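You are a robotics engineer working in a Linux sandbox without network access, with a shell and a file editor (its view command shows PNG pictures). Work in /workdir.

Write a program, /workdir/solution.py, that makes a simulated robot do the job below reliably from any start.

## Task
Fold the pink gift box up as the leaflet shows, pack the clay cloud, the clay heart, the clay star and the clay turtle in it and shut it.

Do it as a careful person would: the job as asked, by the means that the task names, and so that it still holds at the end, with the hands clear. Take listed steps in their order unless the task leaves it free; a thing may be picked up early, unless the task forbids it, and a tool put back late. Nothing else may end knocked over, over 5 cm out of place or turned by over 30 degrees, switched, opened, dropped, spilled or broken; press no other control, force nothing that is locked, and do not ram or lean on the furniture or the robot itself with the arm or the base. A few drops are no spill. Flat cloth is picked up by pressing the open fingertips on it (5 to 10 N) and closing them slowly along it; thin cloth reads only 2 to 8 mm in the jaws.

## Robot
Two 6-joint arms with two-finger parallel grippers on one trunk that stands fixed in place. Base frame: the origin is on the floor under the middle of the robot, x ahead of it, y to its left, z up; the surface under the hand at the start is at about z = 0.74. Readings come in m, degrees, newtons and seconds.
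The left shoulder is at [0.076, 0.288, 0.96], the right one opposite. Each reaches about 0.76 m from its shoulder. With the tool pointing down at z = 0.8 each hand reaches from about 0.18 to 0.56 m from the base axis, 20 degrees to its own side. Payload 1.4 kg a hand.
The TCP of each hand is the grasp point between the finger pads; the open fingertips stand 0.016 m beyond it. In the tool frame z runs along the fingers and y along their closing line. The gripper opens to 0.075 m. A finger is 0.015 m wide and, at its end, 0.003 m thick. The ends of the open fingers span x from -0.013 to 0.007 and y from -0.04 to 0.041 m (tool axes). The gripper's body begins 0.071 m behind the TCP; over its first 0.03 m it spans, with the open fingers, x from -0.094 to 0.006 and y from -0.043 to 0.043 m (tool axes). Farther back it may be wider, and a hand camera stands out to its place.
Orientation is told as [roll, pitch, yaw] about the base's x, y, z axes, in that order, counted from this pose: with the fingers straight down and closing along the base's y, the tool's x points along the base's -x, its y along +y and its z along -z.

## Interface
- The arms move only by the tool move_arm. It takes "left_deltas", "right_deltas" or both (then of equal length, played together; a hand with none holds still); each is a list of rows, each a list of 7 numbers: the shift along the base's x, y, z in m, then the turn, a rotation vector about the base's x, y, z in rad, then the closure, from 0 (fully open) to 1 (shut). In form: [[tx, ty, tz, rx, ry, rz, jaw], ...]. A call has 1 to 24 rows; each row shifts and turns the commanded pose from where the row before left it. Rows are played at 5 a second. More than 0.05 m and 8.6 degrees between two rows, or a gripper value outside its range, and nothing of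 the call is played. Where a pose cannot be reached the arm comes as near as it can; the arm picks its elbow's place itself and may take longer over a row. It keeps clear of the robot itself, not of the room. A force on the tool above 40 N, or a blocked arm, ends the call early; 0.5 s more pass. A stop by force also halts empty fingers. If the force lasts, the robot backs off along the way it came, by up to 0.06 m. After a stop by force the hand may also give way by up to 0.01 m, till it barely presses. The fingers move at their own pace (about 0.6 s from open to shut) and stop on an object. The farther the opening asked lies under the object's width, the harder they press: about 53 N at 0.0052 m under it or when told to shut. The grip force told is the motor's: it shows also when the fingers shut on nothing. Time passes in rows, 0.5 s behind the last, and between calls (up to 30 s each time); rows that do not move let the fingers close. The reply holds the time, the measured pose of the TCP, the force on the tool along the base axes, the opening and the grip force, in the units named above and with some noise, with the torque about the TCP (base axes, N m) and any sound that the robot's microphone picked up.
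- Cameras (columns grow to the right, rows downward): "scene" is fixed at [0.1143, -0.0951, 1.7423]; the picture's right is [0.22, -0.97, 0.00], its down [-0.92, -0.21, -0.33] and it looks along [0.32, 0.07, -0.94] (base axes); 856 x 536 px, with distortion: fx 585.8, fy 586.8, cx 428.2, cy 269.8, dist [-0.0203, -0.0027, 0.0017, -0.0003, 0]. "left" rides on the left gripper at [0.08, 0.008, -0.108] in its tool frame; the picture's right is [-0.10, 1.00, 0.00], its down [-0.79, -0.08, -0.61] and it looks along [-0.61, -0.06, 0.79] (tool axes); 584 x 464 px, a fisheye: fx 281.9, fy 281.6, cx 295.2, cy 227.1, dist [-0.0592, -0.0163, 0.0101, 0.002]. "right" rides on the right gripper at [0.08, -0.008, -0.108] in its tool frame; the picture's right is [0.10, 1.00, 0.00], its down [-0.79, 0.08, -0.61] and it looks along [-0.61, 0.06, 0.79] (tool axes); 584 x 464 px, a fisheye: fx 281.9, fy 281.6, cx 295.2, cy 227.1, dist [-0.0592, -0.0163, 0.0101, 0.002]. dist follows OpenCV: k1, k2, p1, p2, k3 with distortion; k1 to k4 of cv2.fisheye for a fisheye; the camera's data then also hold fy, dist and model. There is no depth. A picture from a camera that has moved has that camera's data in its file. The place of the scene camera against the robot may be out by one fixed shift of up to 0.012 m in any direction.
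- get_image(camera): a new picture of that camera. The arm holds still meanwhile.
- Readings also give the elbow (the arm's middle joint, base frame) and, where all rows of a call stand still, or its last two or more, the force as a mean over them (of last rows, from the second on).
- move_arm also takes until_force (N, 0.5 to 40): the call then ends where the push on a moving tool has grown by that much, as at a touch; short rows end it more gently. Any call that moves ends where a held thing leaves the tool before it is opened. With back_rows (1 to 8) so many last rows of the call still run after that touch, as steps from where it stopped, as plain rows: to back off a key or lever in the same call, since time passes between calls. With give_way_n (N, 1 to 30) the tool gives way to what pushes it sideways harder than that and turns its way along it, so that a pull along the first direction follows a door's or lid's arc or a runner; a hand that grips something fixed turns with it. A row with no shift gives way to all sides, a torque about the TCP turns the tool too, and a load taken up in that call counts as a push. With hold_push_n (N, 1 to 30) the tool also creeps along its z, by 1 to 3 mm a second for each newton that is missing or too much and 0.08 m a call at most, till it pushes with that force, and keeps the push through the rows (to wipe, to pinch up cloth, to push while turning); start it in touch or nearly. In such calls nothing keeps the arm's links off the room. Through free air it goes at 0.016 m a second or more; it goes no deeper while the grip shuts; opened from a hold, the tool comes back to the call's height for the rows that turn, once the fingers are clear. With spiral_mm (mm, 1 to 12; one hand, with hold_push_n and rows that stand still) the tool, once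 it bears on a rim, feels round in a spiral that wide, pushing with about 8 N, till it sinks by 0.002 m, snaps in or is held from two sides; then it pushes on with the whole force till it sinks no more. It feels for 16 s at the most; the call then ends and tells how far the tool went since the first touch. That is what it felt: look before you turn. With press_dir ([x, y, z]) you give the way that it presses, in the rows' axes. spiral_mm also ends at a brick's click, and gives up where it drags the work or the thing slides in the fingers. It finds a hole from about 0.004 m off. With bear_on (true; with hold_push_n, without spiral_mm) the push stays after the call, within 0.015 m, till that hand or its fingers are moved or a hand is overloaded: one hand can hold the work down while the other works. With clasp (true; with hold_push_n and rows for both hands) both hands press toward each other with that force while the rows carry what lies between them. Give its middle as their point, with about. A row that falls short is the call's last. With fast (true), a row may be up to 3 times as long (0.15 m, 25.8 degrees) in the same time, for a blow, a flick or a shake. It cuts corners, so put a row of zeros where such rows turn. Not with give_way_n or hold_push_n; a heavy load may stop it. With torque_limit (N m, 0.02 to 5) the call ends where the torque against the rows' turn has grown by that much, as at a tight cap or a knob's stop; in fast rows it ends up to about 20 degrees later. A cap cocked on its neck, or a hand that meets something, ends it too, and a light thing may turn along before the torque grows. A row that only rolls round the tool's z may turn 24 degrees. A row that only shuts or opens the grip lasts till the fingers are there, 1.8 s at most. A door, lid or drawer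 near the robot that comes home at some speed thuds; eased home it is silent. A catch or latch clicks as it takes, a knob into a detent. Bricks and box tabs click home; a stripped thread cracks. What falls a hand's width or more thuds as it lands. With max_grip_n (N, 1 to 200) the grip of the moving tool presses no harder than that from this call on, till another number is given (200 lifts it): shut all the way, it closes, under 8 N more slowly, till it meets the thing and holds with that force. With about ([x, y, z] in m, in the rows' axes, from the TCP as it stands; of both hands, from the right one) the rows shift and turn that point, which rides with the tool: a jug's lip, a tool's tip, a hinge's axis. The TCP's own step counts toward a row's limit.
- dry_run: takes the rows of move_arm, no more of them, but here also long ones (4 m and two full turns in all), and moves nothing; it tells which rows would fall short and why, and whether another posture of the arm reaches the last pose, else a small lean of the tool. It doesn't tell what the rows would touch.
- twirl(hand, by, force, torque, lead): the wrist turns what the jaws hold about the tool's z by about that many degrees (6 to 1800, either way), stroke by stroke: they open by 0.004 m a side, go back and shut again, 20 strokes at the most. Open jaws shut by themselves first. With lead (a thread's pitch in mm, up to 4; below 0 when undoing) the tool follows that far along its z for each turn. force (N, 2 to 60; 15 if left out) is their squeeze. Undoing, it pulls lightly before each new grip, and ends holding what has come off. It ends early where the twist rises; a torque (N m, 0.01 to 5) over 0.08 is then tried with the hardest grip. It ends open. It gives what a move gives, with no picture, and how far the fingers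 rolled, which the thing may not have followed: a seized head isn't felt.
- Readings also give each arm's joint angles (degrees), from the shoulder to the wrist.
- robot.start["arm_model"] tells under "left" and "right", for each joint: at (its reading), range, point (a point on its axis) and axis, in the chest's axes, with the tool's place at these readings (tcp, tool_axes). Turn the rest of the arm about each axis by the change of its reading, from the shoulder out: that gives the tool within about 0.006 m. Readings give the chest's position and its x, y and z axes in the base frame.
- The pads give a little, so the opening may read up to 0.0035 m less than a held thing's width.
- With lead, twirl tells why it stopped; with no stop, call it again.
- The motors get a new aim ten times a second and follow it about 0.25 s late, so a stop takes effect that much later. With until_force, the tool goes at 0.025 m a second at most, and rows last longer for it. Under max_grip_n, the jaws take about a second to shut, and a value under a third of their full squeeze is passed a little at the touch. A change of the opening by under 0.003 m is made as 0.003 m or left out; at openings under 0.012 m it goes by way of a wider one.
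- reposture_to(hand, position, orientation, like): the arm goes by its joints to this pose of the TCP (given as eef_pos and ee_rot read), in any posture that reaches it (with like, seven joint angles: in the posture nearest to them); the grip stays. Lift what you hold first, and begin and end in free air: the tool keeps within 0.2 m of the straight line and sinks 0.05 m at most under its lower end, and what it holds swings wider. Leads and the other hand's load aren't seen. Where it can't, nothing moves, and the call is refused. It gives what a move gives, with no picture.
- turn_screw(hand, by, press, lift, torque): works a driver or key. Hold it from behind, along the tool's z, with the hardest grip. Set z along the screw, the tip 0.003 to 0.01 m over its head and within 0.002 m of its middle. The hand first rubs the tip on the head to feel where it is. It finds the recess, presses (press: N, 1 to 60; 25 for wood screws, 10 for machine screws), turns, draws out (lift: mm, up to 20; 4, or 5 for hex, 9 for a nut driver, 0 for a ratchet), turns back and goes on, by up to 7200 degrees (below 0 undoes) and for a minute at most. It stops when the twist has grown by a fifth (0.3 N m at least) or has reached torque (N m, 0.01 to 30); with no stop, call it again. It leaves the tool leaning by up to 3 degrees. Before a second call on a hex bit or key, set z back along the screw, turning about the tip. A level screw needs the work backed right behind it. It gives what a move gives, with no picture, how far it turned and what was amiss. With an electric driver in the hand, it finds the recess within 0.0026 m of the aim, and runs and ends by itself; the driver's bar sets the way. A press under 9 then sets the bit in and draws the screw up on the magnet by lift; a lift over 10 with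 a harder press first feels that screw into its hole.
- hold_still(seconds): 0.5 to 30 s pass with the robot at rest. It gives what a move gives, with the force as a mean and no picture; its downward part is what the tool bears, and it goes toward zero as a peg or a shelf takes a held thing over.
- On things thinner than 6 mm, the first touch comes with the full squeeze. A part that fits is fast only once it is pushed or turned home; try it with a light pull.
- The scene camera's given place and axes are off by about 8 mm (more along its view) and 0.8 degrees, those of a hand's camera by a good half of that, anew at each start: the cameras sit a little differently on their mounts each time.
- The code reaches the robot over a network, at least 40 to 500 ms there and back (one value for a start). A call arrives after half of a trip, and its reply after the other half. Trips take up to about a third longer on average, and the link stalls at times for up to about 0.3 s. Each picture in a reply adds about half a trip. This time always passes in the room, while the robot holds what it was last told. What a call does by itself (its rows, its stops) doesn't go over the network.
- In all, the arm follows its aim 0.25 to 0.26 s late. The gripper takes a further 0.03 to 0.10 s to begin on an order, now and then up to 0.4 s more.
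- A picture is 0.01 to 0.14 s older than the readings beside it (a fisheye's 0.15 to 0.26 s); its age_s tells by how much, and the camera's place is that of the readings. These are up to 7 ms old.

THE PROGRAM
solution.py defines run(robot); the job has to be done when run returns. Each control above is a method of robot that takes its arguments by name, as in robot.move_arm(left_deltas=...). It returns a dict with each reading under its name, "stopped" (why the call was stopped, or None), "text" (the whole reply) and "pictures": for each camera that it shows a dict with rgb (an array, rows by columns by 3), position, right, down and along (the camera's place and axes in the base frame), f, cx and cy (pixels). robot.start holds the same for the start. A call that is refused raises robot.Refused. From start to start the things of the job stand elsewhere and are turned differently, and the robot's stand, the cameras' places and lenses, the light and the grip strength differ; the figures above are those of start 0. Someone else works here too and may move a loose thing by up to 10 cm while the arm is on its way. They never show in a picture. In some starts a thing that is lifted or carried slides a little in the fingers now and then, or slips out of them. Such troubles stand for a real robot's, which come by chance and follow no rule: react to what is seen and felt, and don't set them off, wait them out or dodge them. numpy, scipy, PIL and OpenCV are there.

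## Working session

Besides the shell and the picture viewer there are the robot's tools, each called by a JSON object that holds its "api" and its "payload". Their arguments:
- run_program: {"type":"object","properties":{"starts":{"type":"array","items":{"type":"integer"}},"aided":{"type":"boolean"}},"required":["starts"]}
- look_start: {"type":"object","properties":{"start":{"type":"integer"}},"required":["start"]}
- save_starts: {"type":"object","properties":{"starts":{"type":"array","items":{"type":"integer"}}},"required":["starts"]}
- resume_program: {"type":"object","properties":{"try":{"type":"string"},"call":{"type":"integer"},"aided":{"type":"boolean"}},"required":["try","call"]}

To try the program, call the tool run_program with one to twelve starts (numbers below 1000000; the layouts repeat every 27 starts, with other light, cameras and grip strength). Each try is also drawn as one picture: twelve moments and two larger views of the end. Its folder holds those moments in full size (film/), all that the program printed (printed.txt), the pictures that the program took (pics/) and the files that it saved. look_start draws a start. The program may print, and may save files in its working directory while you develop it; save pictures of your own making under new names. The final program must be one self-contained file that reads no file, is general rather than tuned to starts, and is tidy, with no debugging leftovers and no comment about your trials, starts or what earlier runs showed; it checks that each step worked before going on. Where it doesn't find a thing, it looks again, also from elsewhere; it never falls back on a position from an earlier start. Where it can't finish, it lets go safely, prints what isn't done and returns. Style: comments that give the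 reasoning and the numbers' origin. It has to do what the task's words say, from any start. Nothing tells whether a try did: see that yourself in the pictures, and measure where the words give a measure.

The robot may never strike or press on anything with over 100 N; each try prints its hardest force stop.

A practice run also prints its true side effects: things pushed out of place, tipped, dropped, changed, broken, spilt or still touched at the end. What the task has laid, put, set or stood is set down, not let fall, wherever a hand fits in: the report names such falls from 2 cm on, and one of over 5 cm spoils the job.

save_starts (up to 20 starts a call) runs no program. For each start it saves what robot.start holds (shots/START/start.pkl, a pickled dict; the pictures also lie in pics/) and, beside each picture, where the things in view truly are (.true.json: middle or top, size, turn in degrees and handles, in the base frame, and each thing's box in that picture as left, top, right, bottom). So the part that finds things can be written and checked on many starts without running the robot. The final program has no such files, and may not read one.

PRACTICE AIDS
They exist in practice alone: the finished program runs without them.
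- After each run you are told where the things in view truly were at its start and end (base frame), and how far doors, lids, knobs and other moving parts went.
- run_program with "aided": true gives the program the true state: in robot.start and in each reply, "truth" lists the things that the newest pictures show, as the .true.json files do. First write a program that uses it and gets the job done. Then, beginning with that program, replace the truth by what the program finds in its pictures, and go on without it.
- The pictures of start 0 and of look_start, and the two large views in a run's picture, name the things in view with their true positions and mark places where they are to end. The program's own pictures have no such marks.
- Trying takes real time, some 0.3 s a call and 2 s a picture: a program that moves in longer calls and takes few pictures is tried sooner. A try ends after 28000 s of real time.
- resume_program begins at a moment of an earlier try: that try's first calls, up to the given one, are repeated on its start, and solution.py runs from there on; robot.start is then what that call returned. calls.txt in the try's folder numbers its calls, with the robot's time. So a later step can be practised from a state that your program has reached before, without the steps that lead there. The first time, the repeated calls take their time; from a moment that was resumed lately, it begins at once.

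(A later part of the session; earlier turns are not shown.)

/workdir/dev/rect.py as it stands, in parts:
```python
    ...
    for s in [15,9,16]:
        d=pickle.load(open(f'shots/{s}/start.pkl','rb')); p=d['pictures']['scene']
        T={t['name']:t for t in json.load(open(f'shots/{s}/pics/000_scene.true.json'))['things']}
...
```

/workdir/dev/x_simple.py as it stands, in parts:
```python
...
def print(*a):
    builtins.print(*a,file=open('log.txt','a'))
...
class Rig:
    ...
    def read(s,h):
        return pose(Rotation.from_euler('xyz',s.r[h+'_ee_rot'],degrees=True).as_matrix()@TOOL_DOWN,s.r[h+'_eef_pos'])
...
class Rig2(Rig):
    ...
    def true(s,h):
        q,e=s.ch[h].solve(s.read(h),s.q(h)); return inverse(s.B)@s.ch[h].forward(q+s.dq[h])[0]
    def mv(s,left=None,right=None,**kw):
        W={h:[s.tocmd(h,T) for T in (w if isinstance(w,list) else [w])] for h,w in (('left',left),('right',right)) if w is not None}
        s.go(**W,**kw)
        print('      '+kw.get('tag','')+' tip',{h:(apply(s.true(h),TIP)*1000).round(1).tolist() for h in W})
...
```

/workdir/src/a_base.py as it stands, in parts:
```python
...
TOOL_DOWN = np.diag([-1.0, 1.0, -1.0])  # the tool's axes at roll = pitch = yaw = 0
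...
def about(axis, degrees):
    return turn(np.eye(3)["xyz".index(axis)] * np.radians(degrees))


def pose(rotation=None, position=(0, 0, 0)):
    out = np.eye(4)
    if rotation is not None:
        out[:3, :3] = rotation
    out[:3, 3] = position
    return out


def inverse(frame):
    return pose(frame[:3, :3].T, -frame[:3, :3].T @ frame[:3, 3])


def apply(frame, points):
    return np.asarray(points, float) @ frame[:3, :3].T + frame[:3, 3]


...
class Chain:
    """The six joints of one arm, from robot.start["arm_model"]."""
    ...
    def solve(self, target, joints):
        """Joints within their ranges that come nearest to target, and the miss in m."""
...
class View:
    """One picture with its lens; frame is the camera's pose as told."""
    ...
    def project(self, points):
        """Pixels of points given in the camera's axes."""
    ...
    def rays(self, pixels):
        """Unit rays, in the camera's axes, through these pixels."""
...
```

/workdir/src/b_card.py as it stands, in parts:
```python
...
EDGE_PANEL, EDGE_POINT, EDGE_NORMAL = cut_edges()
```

```bash
cd /workdir; cat src/a_base.py src/b_card.py dev/x_simple.py
```

```text
import time
import cv2
import numpy as np
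from scipy.spatial.transform import Rotation

UP = np.array([0.0, 0.0, 1.0])
TOOL_DOWN = np.diag([-1.0, 1.0, -1.0])  # the tool's axes at roll = pitch = yaw = 0


def turn(rotvec):
    return cv2.Rodrigues(np.asarray(rotvec, float))[0]


def rotvec(matrix):
    return Rotation.from_matrix(matrix).as_rotvec()


def about(axis, degrees):
    return turn(np.eye(3)["xyz".index(axis)] * np.radians(degrees))


def pose(rotation=None, position=(0, 0, 0)):
    out = np.eye(4)
    if rotation is not None:
        out[:3, :3] = rotation
    out[:3, 3] = position
    return out


def inverse(frame):
    return pose(frame[:3, :3].T, -frame[:3, :3].T @ frame[:3, 3])


def apply(frame, points):
    return np.asarray(points, float) @ frame[:3, :3].T + frame[:3, 3]


def hinge(point, axis, radians):
    rotation = turn(np.asarray(axis, float) * radians)
    return pose(rotation, point - rotation @ point)


def between(a, b, share):
    return pose(turn(share * rotvec(b[:3, :3] @ a[:3, :3].T)) @ a[:3, :3],
                a[:3, 3] + share * (b[:3, 3] - a[:3, 3]))


def gap(a, b):
    """Shift and turn, in the common axes, that lead from pose a to pose b."""
    return np.concatenate([b[:3, 3] - a[:3, 3], rotvec(b[:3, :3] @ a[:3, :3].T)])


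def unit(vector):
    vector = np.asarray(vector, float)
    return vector / np.linalg.norm(vector, axis=-1, keepdims=True)


class Chain:
    """The six joints of one arm, from robot.start["arm_model"]."""
    REAL = [0, 1, 3, 4, 5, 6]  # the third of the seven readings belongs to no joint

    def __init__(self, model, chest):
        self.at = np.radians(model["at"])[self.REAL]
        self.axes = unit(np.array(model["axis"])[self.REAL])
        self.points = np.array(model["point"])[self.REAL] + chest
        self.low, self.high = np.radians(model["range"])[self.REAL].T
        self.tool = pose(Rotation.from_matrix(np.array(model["tool_axes"]).T).as_matrix(),
                         np.array(model["tcp"]) + chest)

    def forward(self, joints):
        """The tool's pose, and each joint's axis and a point on it."""
        frame, axes, points = np.eye(4), [], []
        for axis, point, angle in zip(self.axes, self.points, joints - self.at):
            axes.append(frame[:3, :3] @ axis)
            points.append(apply(frame, point))
            frame = frame @ hinge(point, axis, angle)
        return frame @ self.tool, np.array(axes), np.array(points)

    def jacobian(self, joints):
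        tool, axes, points = self.forward(joints)
        return tool, np.hstack([np.cross(axes, tool[:3, 3] - points), axes]).T

    def solve(self, target, joints):
        """Joints within their ranges that come nearest to target, and the miss in m."""
        weight = np.array([1, 1, 1, 0.15, 0.15, 0.15])
        joints = np.array(joints, float)
        for _ in range(40):
            tool, jac = self.jacobian(joints)
            error, jac = gap(tool, target) * weight, jac * weight[:, None]
            if np.linalg.norm(error) < 1e-4:
                break
            step = np.linalg.solve(jac.T @ jac + 1e-4 * np.eye(6), jac.T @ error)
            joints = np.clip(joints + step / max(1, np.abs(step).max() / 0.4), self.low, self.high)
        return joints, np.linalg.norm(error)


class View:
    """One picture with its lens; frame is the camera's pose as told."""

    def __init__(self, picture):
        self.rgb = picture["rgb"]
        axes = np.array([picture["right"], picture["down"], picture["along"]], float).T
        self.frame = pose(Rotation.from_matrix(axes).as_matrix(), picture["position"])
        self.focal = np.array([picture["f"], picture.get("fy", picture["f"])])
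        self.centre = np.array([picture["cx"], picture["cy"]])
        self.fisheye = picture.get("model") == "fisheye"
        self.dist = np.append(picture.get("dist", []), np.zeros(5))[:5]

    def project(self, points):
        """Pixels of points given in the camera's axes."""
        k = self.dist
        xy, z = points[..., :2], points[..., 2]
        if self.fisheye:
            r = np.maximum(np.hypot(xy[..., 0], xy[..., 1]), 1e-9)
            t = np.minimum(np.arctan2(r, z), 1.5)
            s = t * t
            flat = xy * (t * (1 + s * (k[0] + s * (k[1] + s * (k[2] + s * k[3])))) / r)[..., None]
        else:
            a, b = np.moveaxis(np.clip(xy / np.maximum(z, 1e-3)[..., None], -1.8, 1.8), -1, 0)
            s = a * a + b * b
            radial = 1 + s * (k[0] + s * (k[1] + s * k[4]))
            flat = np.stack([a * radial + 2 * k[2] * a * b + k[3] * (s + 2 * a * a),
                             b * radial + k[2] * (s + 2 * b * b) + 2 * k[3] * a * b], -1)
        return flat * self.focal + self.centre

    def rays(self, pixels):
        """Unit rays, in the camera's axes, through these pixels."""
        flat = ((np.asarray(pixels, float) - self.centre) / self.focal).reshape(-1, 1, 2)
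        if self.fisheye:
            flat = cv2.fisheye.undistortPoints(flat, np.eye(3), self.dist[:4])
        else:
            flat = cv2.undistortPoints(flat, np.eye(3), self.dist)
        return unit(np.column_stack([flat[:, 0], np.ones(len(flat))]))


# ---------------------------------------------------------------------------
# The card. Its own axes: origin on the table under the middle of the box's
# floor, x toward the lid, y to the left, z up. The cut is given in mm, as
# measured on rectified pictures of the flat blank.
# ---------------------------------------------------------------------------
TABLE = 0.74
CARD = 0.0028  # thickness


def mirrored(half):
    return half + [(x, -y) for x, y in half[::-1]]


def cut():
    """Each panel: parent, a point of its crease, the way it lies from there, outline."""
    panels = {
        "floor": (None, (0, 0), (1, 0), mirrored([(81.5, 76.5), (-81.5, 76.5)])),
        "front": ("floor", (-81.5, 0), (-1, 0), mirrored([(-81.5, 77.7), (-132.5, 77.7)])),
        "rim": ("front", (-132.5, 0), (-1, 0), mirrored([(-132.5, 73.5), (-139.5, 73.5)])),
        "inner": ("rim", (-139.5, 0), (-1, 0), mirrored(
            [(-139.5, 73.5), (-187.8, 70.5), (-187.8, 59), (-190.6, 57.5), (-190.6, 25.5), (-187.8, 24)])),
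        "back": ("floor", (81.5, 0), (1, 0), mirrored([(132.5, 77.7), (81.5, 77.7)])),
        "lid": ("back", (132.5, 0), (1, 0), mirrored([(286, 73), (132.5, 73)])),
        "flap": ("lid", (286, 0), (1, 0), mirrored([(329.5, 56), (286, 67)])),
    }
    for name, s in (("left", 1), ("right", -1)):
        def side(outline):
            return [(x, s * y) for x, y in outline][::s]
        panels[name + " side"] = ("floor", (0, s * 76.5), (0, s), side(
            [(79, 76.5), (79, 127.8), (-79, 127.8), (-79, 76.5)]))
        panels[name + " front ear"] = (name + " side", (-78, 0), (-1, 0), side(
            [(-79, 79), (-79, 126), (-118, 126), (-137.5, 116), (-137.5, 79)]))
        panels[name + " back ear"] = (name + " side", (78, 0), (1, 0), side(
            [(136.5, 80), (136.5, 116), (117, 126), (79, 126), (79, 80)]))
        panels[name + " wing"] = ("lid", (0, s * 71.8), (0, s), side(
            [(278.8, 73), (263.7, 115.2), (187, 115), (172, 109), (158, 100), (145, 88), (139, 73)]))
    return panels


class Panel:
    def __init__(self, name, parent, crease, outward, outline):
        self.name, self.parent = name, parent
        self.crease = np.array([crease[0] / 1000, crease[1] / 1000, CARD / 2])
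        self.outward = np.array([*outward, 0.0])
        self.axis = np.cross(self.outward, UP)  # a positive angle folds the panel up
        self.outline = np.array(outline) / 1000  # anticlockwise

    def holds(self, points):
        """Which of these points of the flat blank lie on this panel."""
        x, y = points[..., 0, None], points[..., 1, None]
        (ax, ay), (bx, by) = self.outline.T, np.roll(self.outline, -1, 0).T
        crossed = ((ay > y) != (by > y)) & (x < ax + (y - ay) * (bx - ax) / (by - ay + 1e-12))
        return crossed.sum(-1) % 2 == 1


PANELS = {name: Panel(name, *data) for name, data in cut().items()}
NAMES = list(PANELS)
FOLDS = NAMES[1:]


def carried_by(name):
    return [name] + carried_by(PANELS[name].parent) if PANELS[name].parent else []


def panel_frames(box, angles):
    """For each panel, the map from the flat blank to where the panel now is."""
    frames = {"floor": box}
    for name in FOLDS:
        panel = PANELS[name]
        frames[name] = frames[panel.parent] @ hinge(panel.crease, panel.axis, np.radians(angles[name]))
    return frames


def cut_edges(spacing=0.004):
    """Points along all cut edges (not creases): panel number, place, outward normal."""
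    found = []
    for number, panel in enumerate(PANELS.values()):
        for a, b in zip(panel.outline, np.roll(panel.outline, -1, 0)):
            count = int(np.linalg.norm(b - a) / spacing)
            normal = unit([b[1] - a[1], a[0] - b[0]])
            for share in (np.arange(count) + 0.5) / max(count, 1):
                point = a + share * (b - a)
                if not any(other.holds(point + 0.0008 * normal) for other in PANELS.values()):
                    found.append([number, *point, *normal])
    found = np.array(found)
    return found[:, 0].astype(int), found[:, 1:3], found[:, 3:]


EDGE_PANEL, EDGE_POINT, EDGE_NORMAL = cut_edges()
import pickle
import builtins
def print(*a):
    builtins.print(*a,file=open('log.txt','a'))
np.set_printoptions(suppress=True,linewidth=200)
TIP=np.array([0,0,0.016])
MOVES=[]
class Rig:
    def __init__(s,robot):
        s.robot=robot; s.r=robot.start; s.log=[]
        s.cmd={h:s.read(h) for h in ('left','right')}
        s.jaw={h:float(np.clip(1-s.r[h+'_opening']/0.075,0,1)) for h in ('left','right')}
    def read(s,h):
        return pose(Rotation.from_euler('xyz',s.r[h+'_ee_rot'],degrees=True).as_matrix()@TOOL_DOWN,s.r[h+'_eef_pos'])
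    def go(s,left=None,right=None,step=0.03,jl=None,jr=None,tag='',**kw):
        W={h:(w if isinstance(w,list) else [w]) for h,w in (('left',left),('right',right)) if w is not None}
        if jl is not None: s.jaw['left']=jl
        if jr is not None: s.jaw['right']=jr
        rows={h:[] for h in W}
        for i in range(max(len(w) for w in W.values())):
            G={h:gap(s.cmd[h],W[h][min(i,len(W[h])-1)]) for h in W}
            n=max(max(1,int(np.ceil(np.linalg.norm(g[:3])/step)),int(np.ceil(np.linalg.norm(g[3:])/0.13))) for g in G.values())
            for h in W:
                rows[h]+=[[float(x) for x in G[h]/n]+[s.jaw[h]]]*n; s.cmd[h]=W[h][min(i,len(W[h])-1)].copy()
        N=len(next(iter(rows.values())))
        for i in range(0,N,24):
            s.r=s.robot.move_arm(**{h+'_deltas':rows[h][i:i+24] for h in W},**kw)
            if s.r['stopped']:
                print('STOPPED',s.r['stopped'])
                for h in W: s.cmd[h]=s.read(h)
                break
        for h in W:
            MOVES.append((h,s.cmd[h].copy(),{k:v for k,v in s.r.items() if k.startswith(h)}))
            g=gap(s.cmd[h],s.read(h))
            print(tag,s.r['clock'],h,s.r[h+'_eef_pos'],'off',(g[:3]*1000).round(1),np.degrees(g[3:]).round(1),'F',s.r[h+'_contact_force'],'op',s.r[h+'_opening'],{k:v for k,v in s.r.items() if not k.startswith(('left_','right_','chest','left joints','right joints')) and k not in('text','stopped','clock','truth','pictures')})
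    def pic(s,cam):
        r=s.robot.get_image(camera=cam)
        s.log.append((cam,r['pictures'][cam],{k:v for k,v in s.r.items() if k not in('pictures','truth')},r.get('truth')))
        if r.get('truth'): print('   pic',cam,[(t['name'][14:],t['now']) if 'now' in t else (t['centre'],t['yaw'],t['tilt']) for t in r['truth'] if abs(t.get('now',0))>0.5 or t['name']=='pink gift box'])
        return r
    def save(s): pickle.dump(s.log,open('log.pkl','wb')); pickle.dump(MOVES,open('moves.pkl','wb'))
def tool(tip,yaw=0,lean=0,roll=0):
    R=about('z',yaw)@about('y',-lean)@about('x',roll)@TOOL_DOWN
    return pose(R,np.array(tip)-R@TIP)
def truebox(r):
    b=[t for t in r['truth'] if t['name']=='pink gift box'][0]
    return pose(about('z',b['yaw']+90),[b['centre'][0],b['centre'][1],0.74])

from scipy.optimize import least_squares
class Rig2(Rig):
    def __init__(s,robot,st=None):
        Rig.__init__(s,robot); st=st or robot.start
        s.ch={h:Chain(st['arm_model'][h],np.array(st['chest position'])) for h in ('left','right')}
        s.dq={h:np.zeros(6) for h in s.ch}; s.B=None
    def q(s,h): return np.radians(s.r[h+'_joint angles'])[Chain.REAL]
    def tocmd(s,h,T):
        q,e=s.ch[h].solve(s.B@T,s.q(h))
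        if e>0.002: print('UNREACH',h,round(e,4),np.degrees(q).round())
        return s.ch[h].forward(q-s.dq[h])[0]
    def true(s,h):
        q,e=s.ch[h].solve(s.read(h),s.q(h)); return inverse(s.B)@s.ch[h].forward(q+s.dq[h])[0]
    def mv(s,left=None,right=None,**kw):
        W={h:[s.tocmd(h,T) for T in (w if isinstance(w,list) else [w])] for h,w in (('left',left),('right',right)) if w is not None}
        s.go(**W,**kw)
        print('      '+kw.get('tag','')+' tip',{h:(apply(s.true(h),TIP)*1000).round(1).tolist() for h in W})
    def calibrate(s):
        park={'left':tool([0.3,0.3,0.93]),'right':tool([0.3,-0.38,0.93])}
        for h,o,sg in (('right','left',1),('left','right',-1)):
            s.go(**{o:park[o]}); ch=s.ch[h]; S=[]
            st=s.robot.start
            M0=inverse(pose(Rotation.from_euler('xyz',st[h+'_ee_rot'],degrees=True).as_matrix()@TOOL_DOWN,st[h+'_eef_pos']))@View(st['pictures'][h]).frame
            for (u,v,z,yaw,lean,roll) in [(0,-.05,.15,0,0,0),(0,-.1,.09,80,25,0),(0.02,-.1,.07,0,0,40),(0.1,-0.02,.08,20,15,0),(-0.03,-0.04,.08,45,0,0)]:
                T=s.B@tool([u,v*sg,z],yaw*sg,lean,roll*sg)
                s.go(**{h:[T]*3},jl=1,jr=1,step=0.04); v=View(s.pic(h)['pictures'][h])
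                S.append((ch.solve(v.frame@inverse(M0),s.q(h))[0],s.B@flatfit(v,inverse(s.B)@v.frame)[0]))
            def f(x):
                M=pose(turn(x[9:12]))@M0; M[:3,3]=M0[:3,3]+x[6:9]
                r=np.array([gap(ch.forward(q+x[:6])[0],C@inverse(M)) for q,C in S])
                return np.r_[(r/[.001,.001,.001,.004,.004,.004]).ravel(),x/np.r_[[.02]*3,[.05]*3,[.003]*3,[.006]*3]]
            x=least_squares(f,np.zeros(12),loss='soft_l1').x; s.dq[h]=x[:6]; print(h,'dq',np.degrees(x[:6]).round(2).tolist(),(x[6:9]*1000).round(1))
    def state(s): pickle.dump((s.dq,s.B,s.cmd,s.jaw),open('state.pkl','wb'))
def finger(tip,yaw=0,lean=0,roll=0,y=0):
    R=about('z',yaw)@about('y',-lean)@about('x',roll)@TOOL_DOWN
    return pose(R,np.array(tip)-R@(TIP+[0,y,0]))
def flatfit(view,C,iters=(40,40,30,30,25,15,8,5,4,4)):
    # C: camera pose in box frame
    rgb=cv2.GaussianBlur(view.rgb.astype('float32'),(0,0),0.7)
    far=np.array([not any(p.holds(q+0.005*n) for p in PANELS.values()) for q,n in zip(EDGE_POINT,EDGE_NORMAL)])
    X=np.column_stack([EDGE_POINT,np.full(len(EDGE_POINT),CARD)]); N=np.column_stack([EDGE_NORMAL,np.zeros(len(X))])
    for w in iters:
        Ci=inverse(C); px=view.project(apply(Ci,X)); T=np.cross(UP,N)
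        t=unit(view.project(apply(Ci,X+1e-4*T))-px); n=np.column_stack([t[:,1],-t[:,0]]); o=((view.project(apply(Ci,X+1e-4*N))-px)*n).sum(1); n*=np.sign(o)[:,None]
        s=np.arange(-w-3,w+3.1,0.5); g=(px[:,None]+s[None,:,None]*n[:,None]).astype('float32')
        c=cv2.remap(rgb,g[...,0],g[...,1],cv2.INTER_LINEAR)
        P=c[...,0]-1.1*c[...,1]; d=P[:,:-4]-P[:,4:]; d=d[:,4:-4]
        ok=(c[:,12:,1]>0.9*c[:,:-12,1])&(c[:,:-12,0]>1.3*c[:,:-12,1])&(c[:,12:,0]<1.25*c[:,12:,1])
        k=np.argmax(d*ok,1); i=np.arange(len(k)); k=np.clip(k,1,d.shape[1]-2)
        a,b,e=d[i,k-1],d[i,k],d[i,k+1]; off=s[k+6]+0.5*np.clip(0.5*(a-e)/(a-2*b+e-1e-6),-1,1)
        good=far&ok[i,k]&(b>8)
        J=np.zeros((len(X),6))
        for j in range(6):
            dd=np.zeros(6); dd[j]=1e-5; C2=pose(turn(dd[3:])@C[:3,:3],C[:3,3]+dd[:3])
            J[:,j]=((view.project(apply(inverse(C2),X))-px)*n).sum(1)/1e-5
        x=np.zeros(6)
        for _ in range(8):
            r=off-J@x; W=good/(1+(r/(w/6))**2)**2
            x=np.linalg.solve(J.T@(W[:,None]*J)+np.diag([1e3]*3+[30]*3),J.T@(W*off))
        C=pose(turn(x[3:])@C[:3,:3],C[:3,3]+x[:3])
    return C,np.where(good,r/np.abs(o)*0.1,np.nan),np.median(np.abs(r[good]))
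def resumed(robot,run,name='state.pkl'):
    st=pickle.load(open('/workdir/shots/%s/start.pkl'%run.split('start')[1],'rb'))
    g=Rig2(robot,st); g.dq,g.B,g.cmd,g.jaw=pickle.load(open('/workdir/runs/%s/%s'%(run,name),'rb')); return g
K=np.array([80,80,80,10,10,10.])
def push(s,h,T,F,y=0):
    q,e=s.ch[h].solve(s.B@T,s.q(h))
    if e>0.002: print('UNREACH',h,round(e,4),np.degrees(q).round())
    tl,J=s.ch[h].jacobian(q); F=s.B[:3,:3]@np.array(F,float); r=tl[:3,:3]@(TIP+[0,y,0])
    return inverse(s.B)@s.ch[h].forward(q+J.T@np.r_[F,np.cross(r,F)]/K)[0]
Rig2.push=push
def resumed_end(robot,run,state_run,jl,jr):
    g=resumed(robot,state_run)
    for h,c,r in pickle.load(open('/workdir/runs/%s/moves.pkl'%run,'rb')): g.cmd[h]=c
    g.jaw={'left':jl,'right':jr}; return g
```

```bash
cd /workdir
cat dev/e5.py; cat dev/e3.py | head -60; ls pics start0/pics; cat shots/2/pics/000_scene.true.json | head -c 3000
```

```text
def run(robot):
    g=resumed_end(robot,'014_start2','014_start2',1,1-0.02/0.075)
    H=lambda v,z,f: g.push('left',tool([0,v,z],0,0,-30),f)
    def P(a,r=0.028,dn=0):
        c,s=np.cos(np.radians(a)),np.sin(np.radians(a))
        return g.push('right',tool([0,-0.0765-r*c,0.0014+r*s],0,0,90-a),(0,0,-dn))
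    g.mv(right=P(67),left=[H(0.05,0.005,(0,0,0)),H(0.07,0.05,(0,0,0)),tool([0,0.28,0.15])],tag='up')
    g.mv(right=[P(67)]*4,jr=1,tag='grip',max_grip_n=30); g.pic('right')
    for top in (130,150):
        g.mv(right=[P(a,dn=3) for a in range(70,top+1,5)],jr=1,tag='fold'); g.pic('right'); g.pic('scene')
        g.mv(right=[P(a,dn=1) for a in range(top,84,-5)],tag='back')
        g.mv(right=[P(85)]*3,jr=0.4,tag='open'); g.pic('right')
        robot.hold_still(seconds=10); g.pic('right')
        if top==130: g.mv(right=[P(80)]*4,jr=1,tag='grip')
    g.save()
def run(robot):
    g=resumed(robot,'006_start2')
    op=0.06; j=1-op/0.075
    F=lambda v,z,f=(0,0,0),roll=10: g.push('right',finger([0,v,z],0,0,roll,-op/2),f,-op/2)
    H=lambda f: g.push('left',tool([0,0.05,0.005],0,0,-30),(0,-f,-22))
    g.mv(right=F(-0.135,0.02),left=H(0),jr=j,tag='above')
    for z in (0.006,0.0): g.mv(right=F(-0.132,z),step=0.01,tag='down')
    g.mv(right=F(-0.132,0.0,(0,0,-6)),step=0.01,tag='down')
    g.mv(right=F(-0.128,0.0,(0,6,-3)),step=0.005,tag='in')
    N=9
    g.mv(right=F(-0.128,0.0,(0,N,-2)),left=H(N*.4),step=0.01,tag='in'); g.pic('right')
    def arc(a,N,P=3):
        c,s=np.cos(np.radians(a)),np.sin(np.radians(a))
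        return F(-0.0765-0.0515*c,0.002+0.0515*s,(0,N*c+P*s,-N*s+P*c+2),10-a*0.3)
    g.mv(right=[arc(a,N) for a in range(0,41,5)],tag='arc'); g.pic('right')
    g.mv(right=[arc(40,2,1),F(-0.14,0.035)],left=[H(0)]*2,tag='off'); g.pic('right')
    g.state(); print('CALLS')
    G=lambda v,z,f,roll: g.push('right',finger([0,v,z],0,0,roll,-0.01),f,-0.01)
    def under(a,r=0.036,P=4):
        c,s=np.cos(np.radians(a)),np.sin(np.radians(a))
        return G(-0.0765-r*c-0.003*s,0.0014+r*s-0.002*c,(0,P*s,P*c),np.clip(75-a,-20,50))
    g.mv(right=[G(-0.145,0.02,(0,0,0),50),G(-0.14,0.001,(0,0,0),50)],left=[g.push('left',tool([0.05,0.07,0.005],0,0,-40),(0,0,-5))]*0+[H(2)],jr=1-0.02/0.075,tag='down')
    g.mv(right=[G(-0.115,0.002,(0,1,0),50)],step=0.006,tag='under'); g.pic('right')
    last=10
    for top in (50,75,100,125):
        g.mv(right=[under(a) for a in range(last,top+1,5)],tag='fold'); g.pic('right')
        robot.hold_still(seconds=2); g.pic('scene')
        last=int(top*0.4)//5*5
        g.mv(right=[under(a,P=0) for a in range(top,last-1,-10)],tag='back'); g.pic('right')
    robot.hold_still(seconds=20); g.pic('scene')
    g.save()
pics:
g.png
g2.png
leaf.png
rect15.png
rect16.png
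rect9.png
s.jpg
sheet.png

start0/pics:
000_left.json
000_left.png
000_right.json
000_right.png
000_scene.json
000_scene.png
{"time_s": 0.0, "things": [{"name": "pink gift box", "centre": [0.339, -0.055, 0.741], "size": [0.153, 0.163, 0.003], "yaw": -101.0, "tilt": 0, "foot_top_z": [0.74, 0.743], "box": [329, 324, 489, 406]}, {"name": "clay cloud", "centre": [0.514, 0.209, 0.749], "size": [0.053, 0.031, 0.018], "yaw": 104.0, "tilt": 0, "foot_top_z": [0.74, 0.758], "box": [408, 256, 433, 270]}, {"name": "pink gift box inside", "top": [0.341, -0.055, 0.743], "size": [0.126, 0.126], "yaw": -101.0}, {"name": "clay heart", "centre": [0.359, 0.214, 0.749], "size": [0.038, 0.038, 0.018], "yaw": -60.0, "tilt": 0, "foot_top_z": [0.74, 0.758], "box": [325, 273, 347, 290]}, {"name": "clay star", "centre": [0.741, -0.218, 0.749], "size": [0.039, 0.038, 0.018], "yaw": 155.0, "tilt": 0, "foot_top_z": [0.74, 0.757], "box": [707, 319, 737, 337]}, {"name": "clay turtle", "centre": [0.514, -0.263, 0.749], "size": [0.032, 0.038, 0.018], "yaw": -30.0, "tilt": 0, "foot_top_z": [0.74, 0.758], "box": [609, 378, 641, 405]}, {"name": "pink gift box right side", "centre": [0.32, -0.155, 0.741], "moves": "turns", "axis": [-0.98, 0.19, 0.0], "pivot": [0.325, -0.13, 0.741], "now": -0.0, "shut_open": [90.0, 0.0], "box": [361, 378, 506, 430]}, {"name": "pink gift box right back ear", "centre": [0.425, -0.175, 0.741], "handles": [[0.447, -0.175, 0.741]], "moves": "turns", "axis": [-0.19, -0.98, 0.0], "pivot": [0.396, -0.17, 0.741], "now": 0.0, "shut_open": [90.0, 0.0], "box": [489, 369, 546, 400]}, {"name": "pink gift box right front ear", "centre": [0.214, -0.134, 0.741], "handles": [[0.193, -0.125, 0.741]], "moves": "turns", "axis": [0.19, 0.98, 0.0], "pivot": [0.243, -0.14, 0.741], "now": -0.0, "shut_open":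 [90.0, 0.0], "box": [348, 405, 374, 431]}]}
```

View /workdir/start0/pics/000_scene.png

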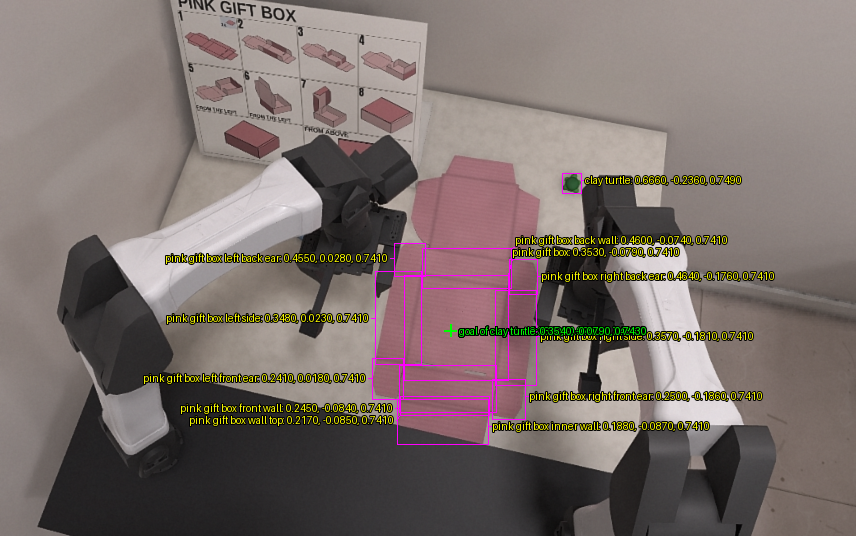

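View /workdir/pics/leaf.png

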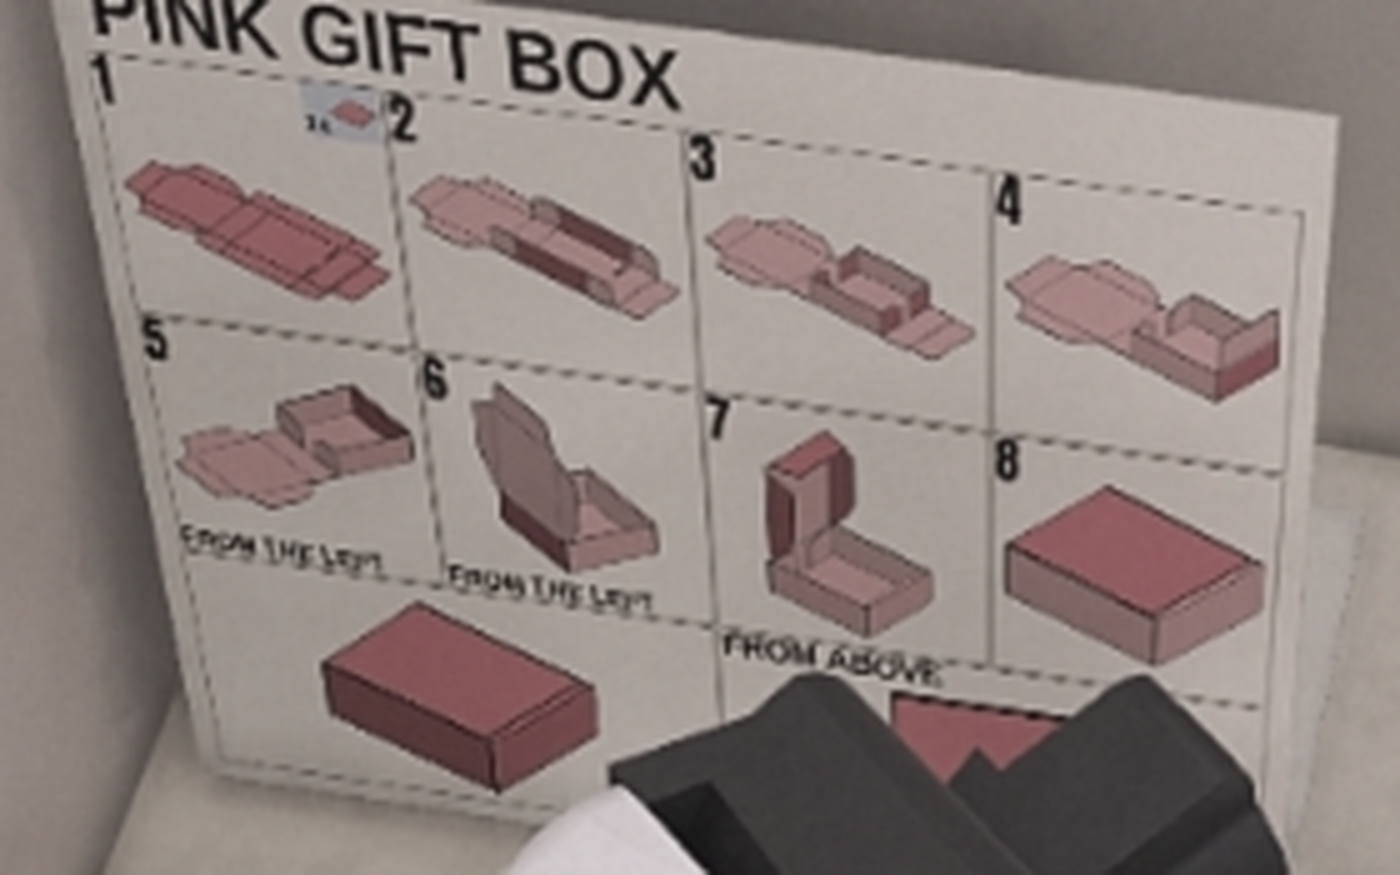

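```bash
cd /workdir; python3 -c "
import json
for s in (0,2):
  seen={}
  for c in ('scene','left','right'):
    for t in json.load(open(f'shots/{s}/pics/000_{c}.true.json'))['things']:
        seen[t['name']]=t
  if s==0:
    for n,t in seen.items(): print({k:v for k,v in t.items() if k!='box'})
"; ls runs/016_start2; cat runs/016_start2/calls.txt | tail -30; python3 - <<'E'
import pickle
st=pickle.load(open('/workdir/shots/0/start.pkl','rb'))
print(st['arm_model']['right'])
E
```

```text
{'name': 'pink gift box', 'centre': [0.353, -0.079, 0.741], 'size': [0.153, 0.163, 0.003], 'yaw': -87.0, 'tilt': 0, 'foot_top_z': [0.74, 0.743]}
{'name': 'clay cloud', 'centre': [0.467, 0.232, 0.749], 'size': [0.053, 0.031, 0.018], 'yaw': -117.0, 'tilt': 0, 'foot_top_z': [0.74, 0.758]}
{'name': 'pink gift box inside', 'top': [0.354, -0.079, 0.743], 'size': [0.126, 0.126], 'yaw': -87.0}
{'name': 'clay heart', 'centre': [0.505, 0.09, 0.749], 'size': [0.038, 0.038, 0.018], 'yaw': -57.0, 'tilt': 0, 'foot_top_z': [0.74, 0.758]}
{'name': 'clay star', 'centre': [0.49, -0.348, 0.749], 'size': [0.039, 0.038, 0.018], 'yaw': -131.0, 'tilt': 0, 'foot_top_z': [0.74, 0.757]}
{'name': 'clay turtle', 'centre': [0.666, -0.236, 0.749], 'size': [0.032, 0.038, 0.018], 'yaw': 84.0, 'tilt': 0, 'foot_top_z': [0.74, 0.758]}
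{'name': 'pink gift box left side', 'centre': [0.348, 0.023, 0.741], 'moves': 'turns', 'axis': [1.0, 0.04, 0.0], 'pivot': [0.349, -0.003, 0.741], 'now': -0.0, 'shut_open': [90.0, 0.0]}
{'name': 'pink gift box right side', 'centre': [0.357, -0.181, 0.741], 'moves': 'turns', 'axis': [-1.0, -0.04, 0.0], 'pivot': [0.356, -0.156, 0.741], 'now': -0.0, 'shut_open': [90.0, 0.0]}
{'name': 'pink gift box right front ear', 'centre': [0.25, -0.186, 0.741], 'handles': [[0.227, -0.183, 0.741]], 'moves': 'turns', 'axis': [-0.04, 1.0, 0.0], 'pivot': [0.279, -0.185, 0.741], 'now': -0.0, 'shut_open': [90.0, 0.0]}
{'name': 'pink gift box left front ear', 'centre': [0.241, 0.018, 0.741], 'handles': [[0.218, 0.007, 0.741]], 'moves': 'turns', 'axis': [-0.04, 1.0, 0.0], 'pivot': [0.27, 0.02, 0.741], 'now': -0.0, 'shut_open': [90.0, 0.0]}
{'name': 'pink gift box left back ear', 'centre': [0.455, 0.028, 0.741], 'handles': [[0.477, 0.018, 0.741]], 'moves': 'turns', 'axis': [0.04, -1.0, 0.0], 'pivot': [0.426, 0.027, 0.741], 'now': 0.0, 'shut_open': [90.0, 0.0]}
{'name': 'pink gift box right back ear', 'centre': [0.464, -0.176, 0.741], 'handles': [[0.486, -0.171, 0.741]], 'moves': 'turns', 'axis': [0.04, -1.0, 0.0], 'pivot': [0.435, -0.178, 0.741], 'now': 0.0, 'shut_open': [90.0, 0.0]}
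{'name': 'pink gift box front wall', 'centre': [0.245, -0.084, 0.741], 'moves': 'turns', 'axis': [-0.04, 1.0, 0.0], 'pivot': [0.271, -0.083, 0.741], 'now': -0.0, 'shut_open': [90.0, 0.0]}
{'name': 'pink gift box wall top', 'centre': [0.217, -0.085, 0.741], 'moves': 'turns', 'axis': [-0.04, 1.0, 0.0], 'pivot': [0.22, -0.085, 0.741], 'now': -0.0, 'shut_open': [90.0, 0.0]}
{'name': 'pink gift box inner wall', 'centre': [0.188, -0.087, 0.741], 'handles': [[0.171, -0.087, 0.741]], 'moves': 'turns', 'axis': [-0.04, 1.0, 0.0], 'pivot': [0.213, -0.085, 0.741], 'now': 0.0, 'shut_open': [90.0, 0.0]}
{'name': 'pink gift box back wall', 'centre': [0.46, -0.074, 0.741], 'moves': 'turns', 'axis': [0.04, -1.0, 0.0], 'pivot': [0.434, -0.076, 0.741], 'now': -0.0, 'shut_open': [90.0, 0.0]}
calls.txt
film
film.png
log.pkl
log.txt
moves.pkl
pics
printed.txt
solution.py
58 81.3 s move_arm
59 81.4 s get_image
60 85.6 s move_arm
61 85.7 s get_image
62 88.5 s hold_still
63 88.6 s get_image
64 91.7 s move_arm
65 91.7 s get_image
66 112.3 s hold_still
67 112.4 s get_image
68 115.8 s move_arm
69 117.8 s move_arm
70 117.8 s get_image
71 121.2 s move_arm
72 121.2 s get_image
73 121.3 s get_image
74 124.0 s move_arm
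75 125.2 s move_arm
76 125.4 s get_image
77 136.0 s hold_still
78 136.1 s get_image
79 137.9 s move_arm
80 142.6 s move_arm
81 142.7 s get_image
82 142.8 s get_image
83 147.6 s move_arm
84 148.7 s move_arm
85 148.8 s get_image
86 159.4 s hold_still
87 159.5 s get_image
{'at': [11.91, 7.47, 0.0, 103.01, 69.04, 89.57, 11.69], 'range': [[-148.0, 173.0], [-88.0, 118.0], [0.0, 0.0], [2.0, 175.0], [-88.0, 88.0], [2.0, 178.0], [-118.0, 118.0]], 'point': [[0.06, -0.3, -0.0409], [0.0796, -0.2958, 0.0], [0.0796, -0.2958, 0.0], [0.1132, -0.2888, 0.2618], [0.3583, -0.2371, 0.2322], [0.3975, -0.2288, 0.1586], [0.3591, -0.2367, 0.1229]], 'axis': [[0.0, 0.0, 1.0], [-0.2063, 0.9785, 0.0], [0.0, 0.0, 0.0], [-0.2063, 0.9785, 0.0], [-0.2063, 0.9785, 0.0], [-0.9785, -0.2063, -0.0084], [0.0067, 0.009, -0.9999]], 'slides': [False, False, False, False, False, False, False], 'tcp': [0.316, -0.2356, -0.0083], 'tool_axes': [[-1.0, -0.0037, -0.0067], [-0.0038, 1.0, 0.009], [0.0067, 0.009, -0.9999]]}
```

```bash
cd /workdir; ls runs/016_start2/film runs/016_start2/pics | head -70; cat dev/sheet.py
```

```text
runs/016_start2/film:
00_112s.png
01_112s.png
02_112s.png
03_121s.png
04_121s.png
05_121s.png
06_136s.png
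07_136s.png
08_143s.png
09_159s.png
10_159s.png
11_160s.png

runs/016_start2/pics:
086_scene.json
086_scene.png
089_right.json
089_right.png
092_right.json
092_right.png
093_scene.json
093_scene.png
096_right.json
096_right.png
099_right.json
099_right.png
102_right.json
102_right.png
103_scene.json
103_scene.png
106_right.json
106_right.png
109_right.json
109_right.png
import sys,glob
from PIL import Image, ImageDraw
# usage: sheet.py out cols width files...
out,cols,w=sys.argv[1],int(sys.argv[2]),int(sys.argv[3]); fs=sys.argv[4:]
ims=[Image.open(f).convert('RGB') for f in fs]; ims=[i.resize((w,int(w*i.height/i.width)),Image.LANCZOS) for i in ims]
h=max(i.height for i in ims); W=Image.new('RGB',(w*cols,h*((len(ims)+cols-1)//cols)))
for k,i in enumerate(ims):
    ImageDraw.Draw(i).text((2,2),fs[k].split('/')[-1],fill=(255,255,0)); W.paste(i,((k%cols)*w,(k//cols)*h))
W.save(out,quality=88)
```

```bash
cd /workdir; python3 dev/sheet.py pics/s.jpg 2 700 runs/016_start2/film/03_121s.png runs/016_start2/film/06_136s.png runs/016_start2/pics/086_scene.png runs/016_start2/pics/096_right.png
```

```text
(no output)
```

View /workdir/pics/s.jpg

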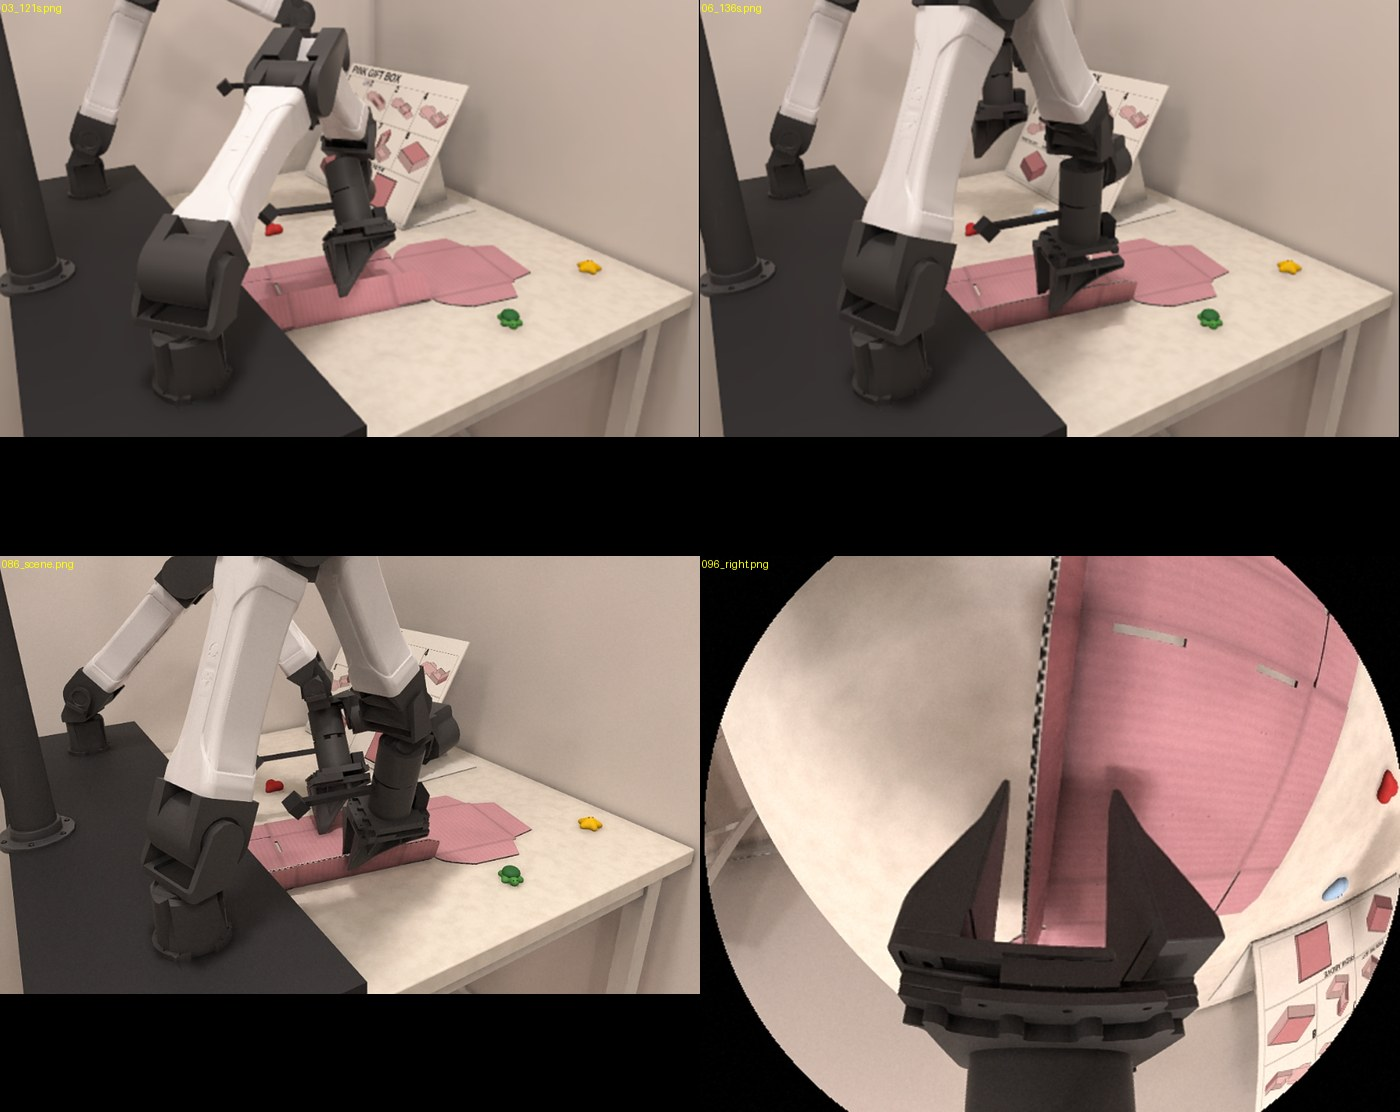

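```bash
cd /workdir; cat > dev/t1.py <<'E'
import pickle
exec(open('src/a_base.py').read())
np.set_printoptions(suppress=True,linewidth=200)
L=pickle.load(open('runs/016_start2/log.pkl','rb'))
for cam,p,r,t in L:
    if cam=='right' and r['right_opening']>0.03: break
v=View(p); T=pose(Rotation.from_euler('xyz',r['right_ee_rot'],degrees=True).as_matrix()@TOOL_DOWN,r['right_eef_pos'])
M=inverse(T)@v.frame; print(M.round(4),r['right_opening'])
k=584/700
pts={'Ltip':(1005,780),'L1':(985,815),'L2':(940,868),'L3':(897,920),'L4':(888,945),'Lin':(995,945),'Rtip':(1113,790),'R1':(1135,820),'R2':(1180,868),'R3':(1220,915),'R4':(1222,945),'Rin':(1106,945),'rail':(902,1020),'railR':(1195,1020),'motorL':(970,1060),'motorR':(1133,1060)}
for n,(x,y) in pts.items():
    d=M[:3,:3]@v.rays([[(x-700)*k,(y-556)*k]])[0]
    for X in ((0.006,) if 'motor' not in n else (-0.035,)):
        print(n,((M[:3,3]+d*(X-M[0,3])/d[0])*1000).round(1))
st=pickle.load(open('shots/2/start.pkl','rb'))
for run in ('005_start0','006_start2'):
  try: mv=pickle.load(open(f'runs/{run}/moves.pkl','rb'))
  except Exception as e: print(e); continue
  ch={h:Chain(st['arm_model'][h],np.array(st['chest position'])) for h in ('left','right')}
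  last={}
  for h,c,r in mv[:24]:
    q=np.radians(r[h+'_joint angles'])[Chain.REAL]; qc,e=ch[h].solve(c,q)
    if h in last: print(h,'moved',np.degrees(qc-last[h]).round(0),'err',np.degrees(q-qc).round(2))
    last[h]=qc
E
python3 dev/t1.py; ls runs/*/moves.pkl
```

```text
[[ 0.0981 -0.7885 -0.6071  0.0795]
 [ 0.9952  0.0769  0.0609 -0.0079]
 [-0.0013 -0.6102  0.7923 -0.1077]
 [ 0.      0.      0.      1.    ]] 0.0446
Ltip [  6.  -21.9  19.9]
L1 [  6.  -26.2  -7. ]
L2 [  6.  -36.  -36.5]
L3 [  6.  -43.7 -58.5]
L4 [  6.  -43.9 -67.1]
Lin [  6.  -15.5 -62.1]
Rtip [ 6.  25.9 19.3]
R1 [ 6.  31.7 -2.5]
R2 [  6.   43.5 -29. ]
R3 [  6.   52.5 -50.4]
R4 [  6.   49.2 -62. ]
Rin [  6.   13.1 -60.3]
rail [  6.  -35.1 -87.3]
railR [  6.   34.2 -84.7]
motorL [-35.  -24.2 -86.5]
motorR [-35.   30.7 -85.3]
[Errno 2] No such file or directory: 'runs/005_start0/moves.pkl'
[Errno 2] No such file or directory: 'runs/006_start2/moves.pkl'
runs/008_start2/moves.pkl
runs/009_start2/moves.pkl
runs/010_start2/moves.pkl
runs/011_start2/moves.pkl
runs/012_start2/moves.pkl
runs/013_start2/moves.pkl
runs/014_start2/moves.pkl
runs/015_start2/moves.pkl
runs/016_start2/moves.pkl
```

```bash
cd /workdir; cat > dev/t2.py <<'E'
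import json,pickle
exec(open('src/a_base.py').read());exec(open('src/b_card.py').read())
S=300
tiles=[]
for s in range(27):
    seen={}
    for c in ('scene','left','right'):
        for t in json.load(open(f'shots/{s}/pics/000_{c}.true.json'))['things']: seen[t['name']]=t
    st=pickle.load(open(f'shots/{s}/start.pkl','rb')); v=View(st['pictures']['scene'])
    W,H=300,250; k=270.
    gy,gx=np.meshgrid(0.55-np.arange(W)/k,0.93-np.arange(H)/k)
    px=v.project(apply(inverse(v.frame),np.stack([gx,gy,np.full_like(gx,0.74)],-1))).astype('float32')
    im=cv2.remap(v.rgb,px[...,0],px[...,1],cv2.INTER_LINEAR)[...,::-1].copy()
    P=lambda p:(int((0.55-p[1])*k),int((0.93-p[0])*k))
    b=seen['pink gift box']; B=pose(about('z',b['yaw']+90),b['centre'])
    for p in apply(B,np.column_stack([EDGE_POINT,0*EDGE_PANEL])): cv2.circle(im,P(p),0,(255,0,255),-1)
    for n,c in (('cloud',(255,200,0)),('heart',(0,0,255)),('star',(0,255,255)),('turtle',(0,200,0))):
        if 'clay '+n in seen: cv2.circle(im,P(seen['clay '+n]['centre']),5,c,2)
    for n,t in seen.items():
        if not n.startswith(('clay','pink')): print(s,n,t['centre'],t['yaw'])
    for y in (.3,-.3): cv2.circle(im,P((.06,y)),4,(255,255,255),-1)
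    cv2.line(im,P((0,0)),P((.9,0)),(255,255,255),1)
    cv2.putText(im,str(s),(3,15),0,0.5,(0,255,0),1); tiles.append(im)
tiles+=[0*tiles[0]]*3
cv2.imwrite('pics/s.jpg',np.vstack([np.hstack(tiles[i:i+6]) for i in range(0,30,6)]))
E
python3 dev/t2.py | head -30
```

```text
4 box leaflet [0.595, 0.403, 0.873] -106.0
```

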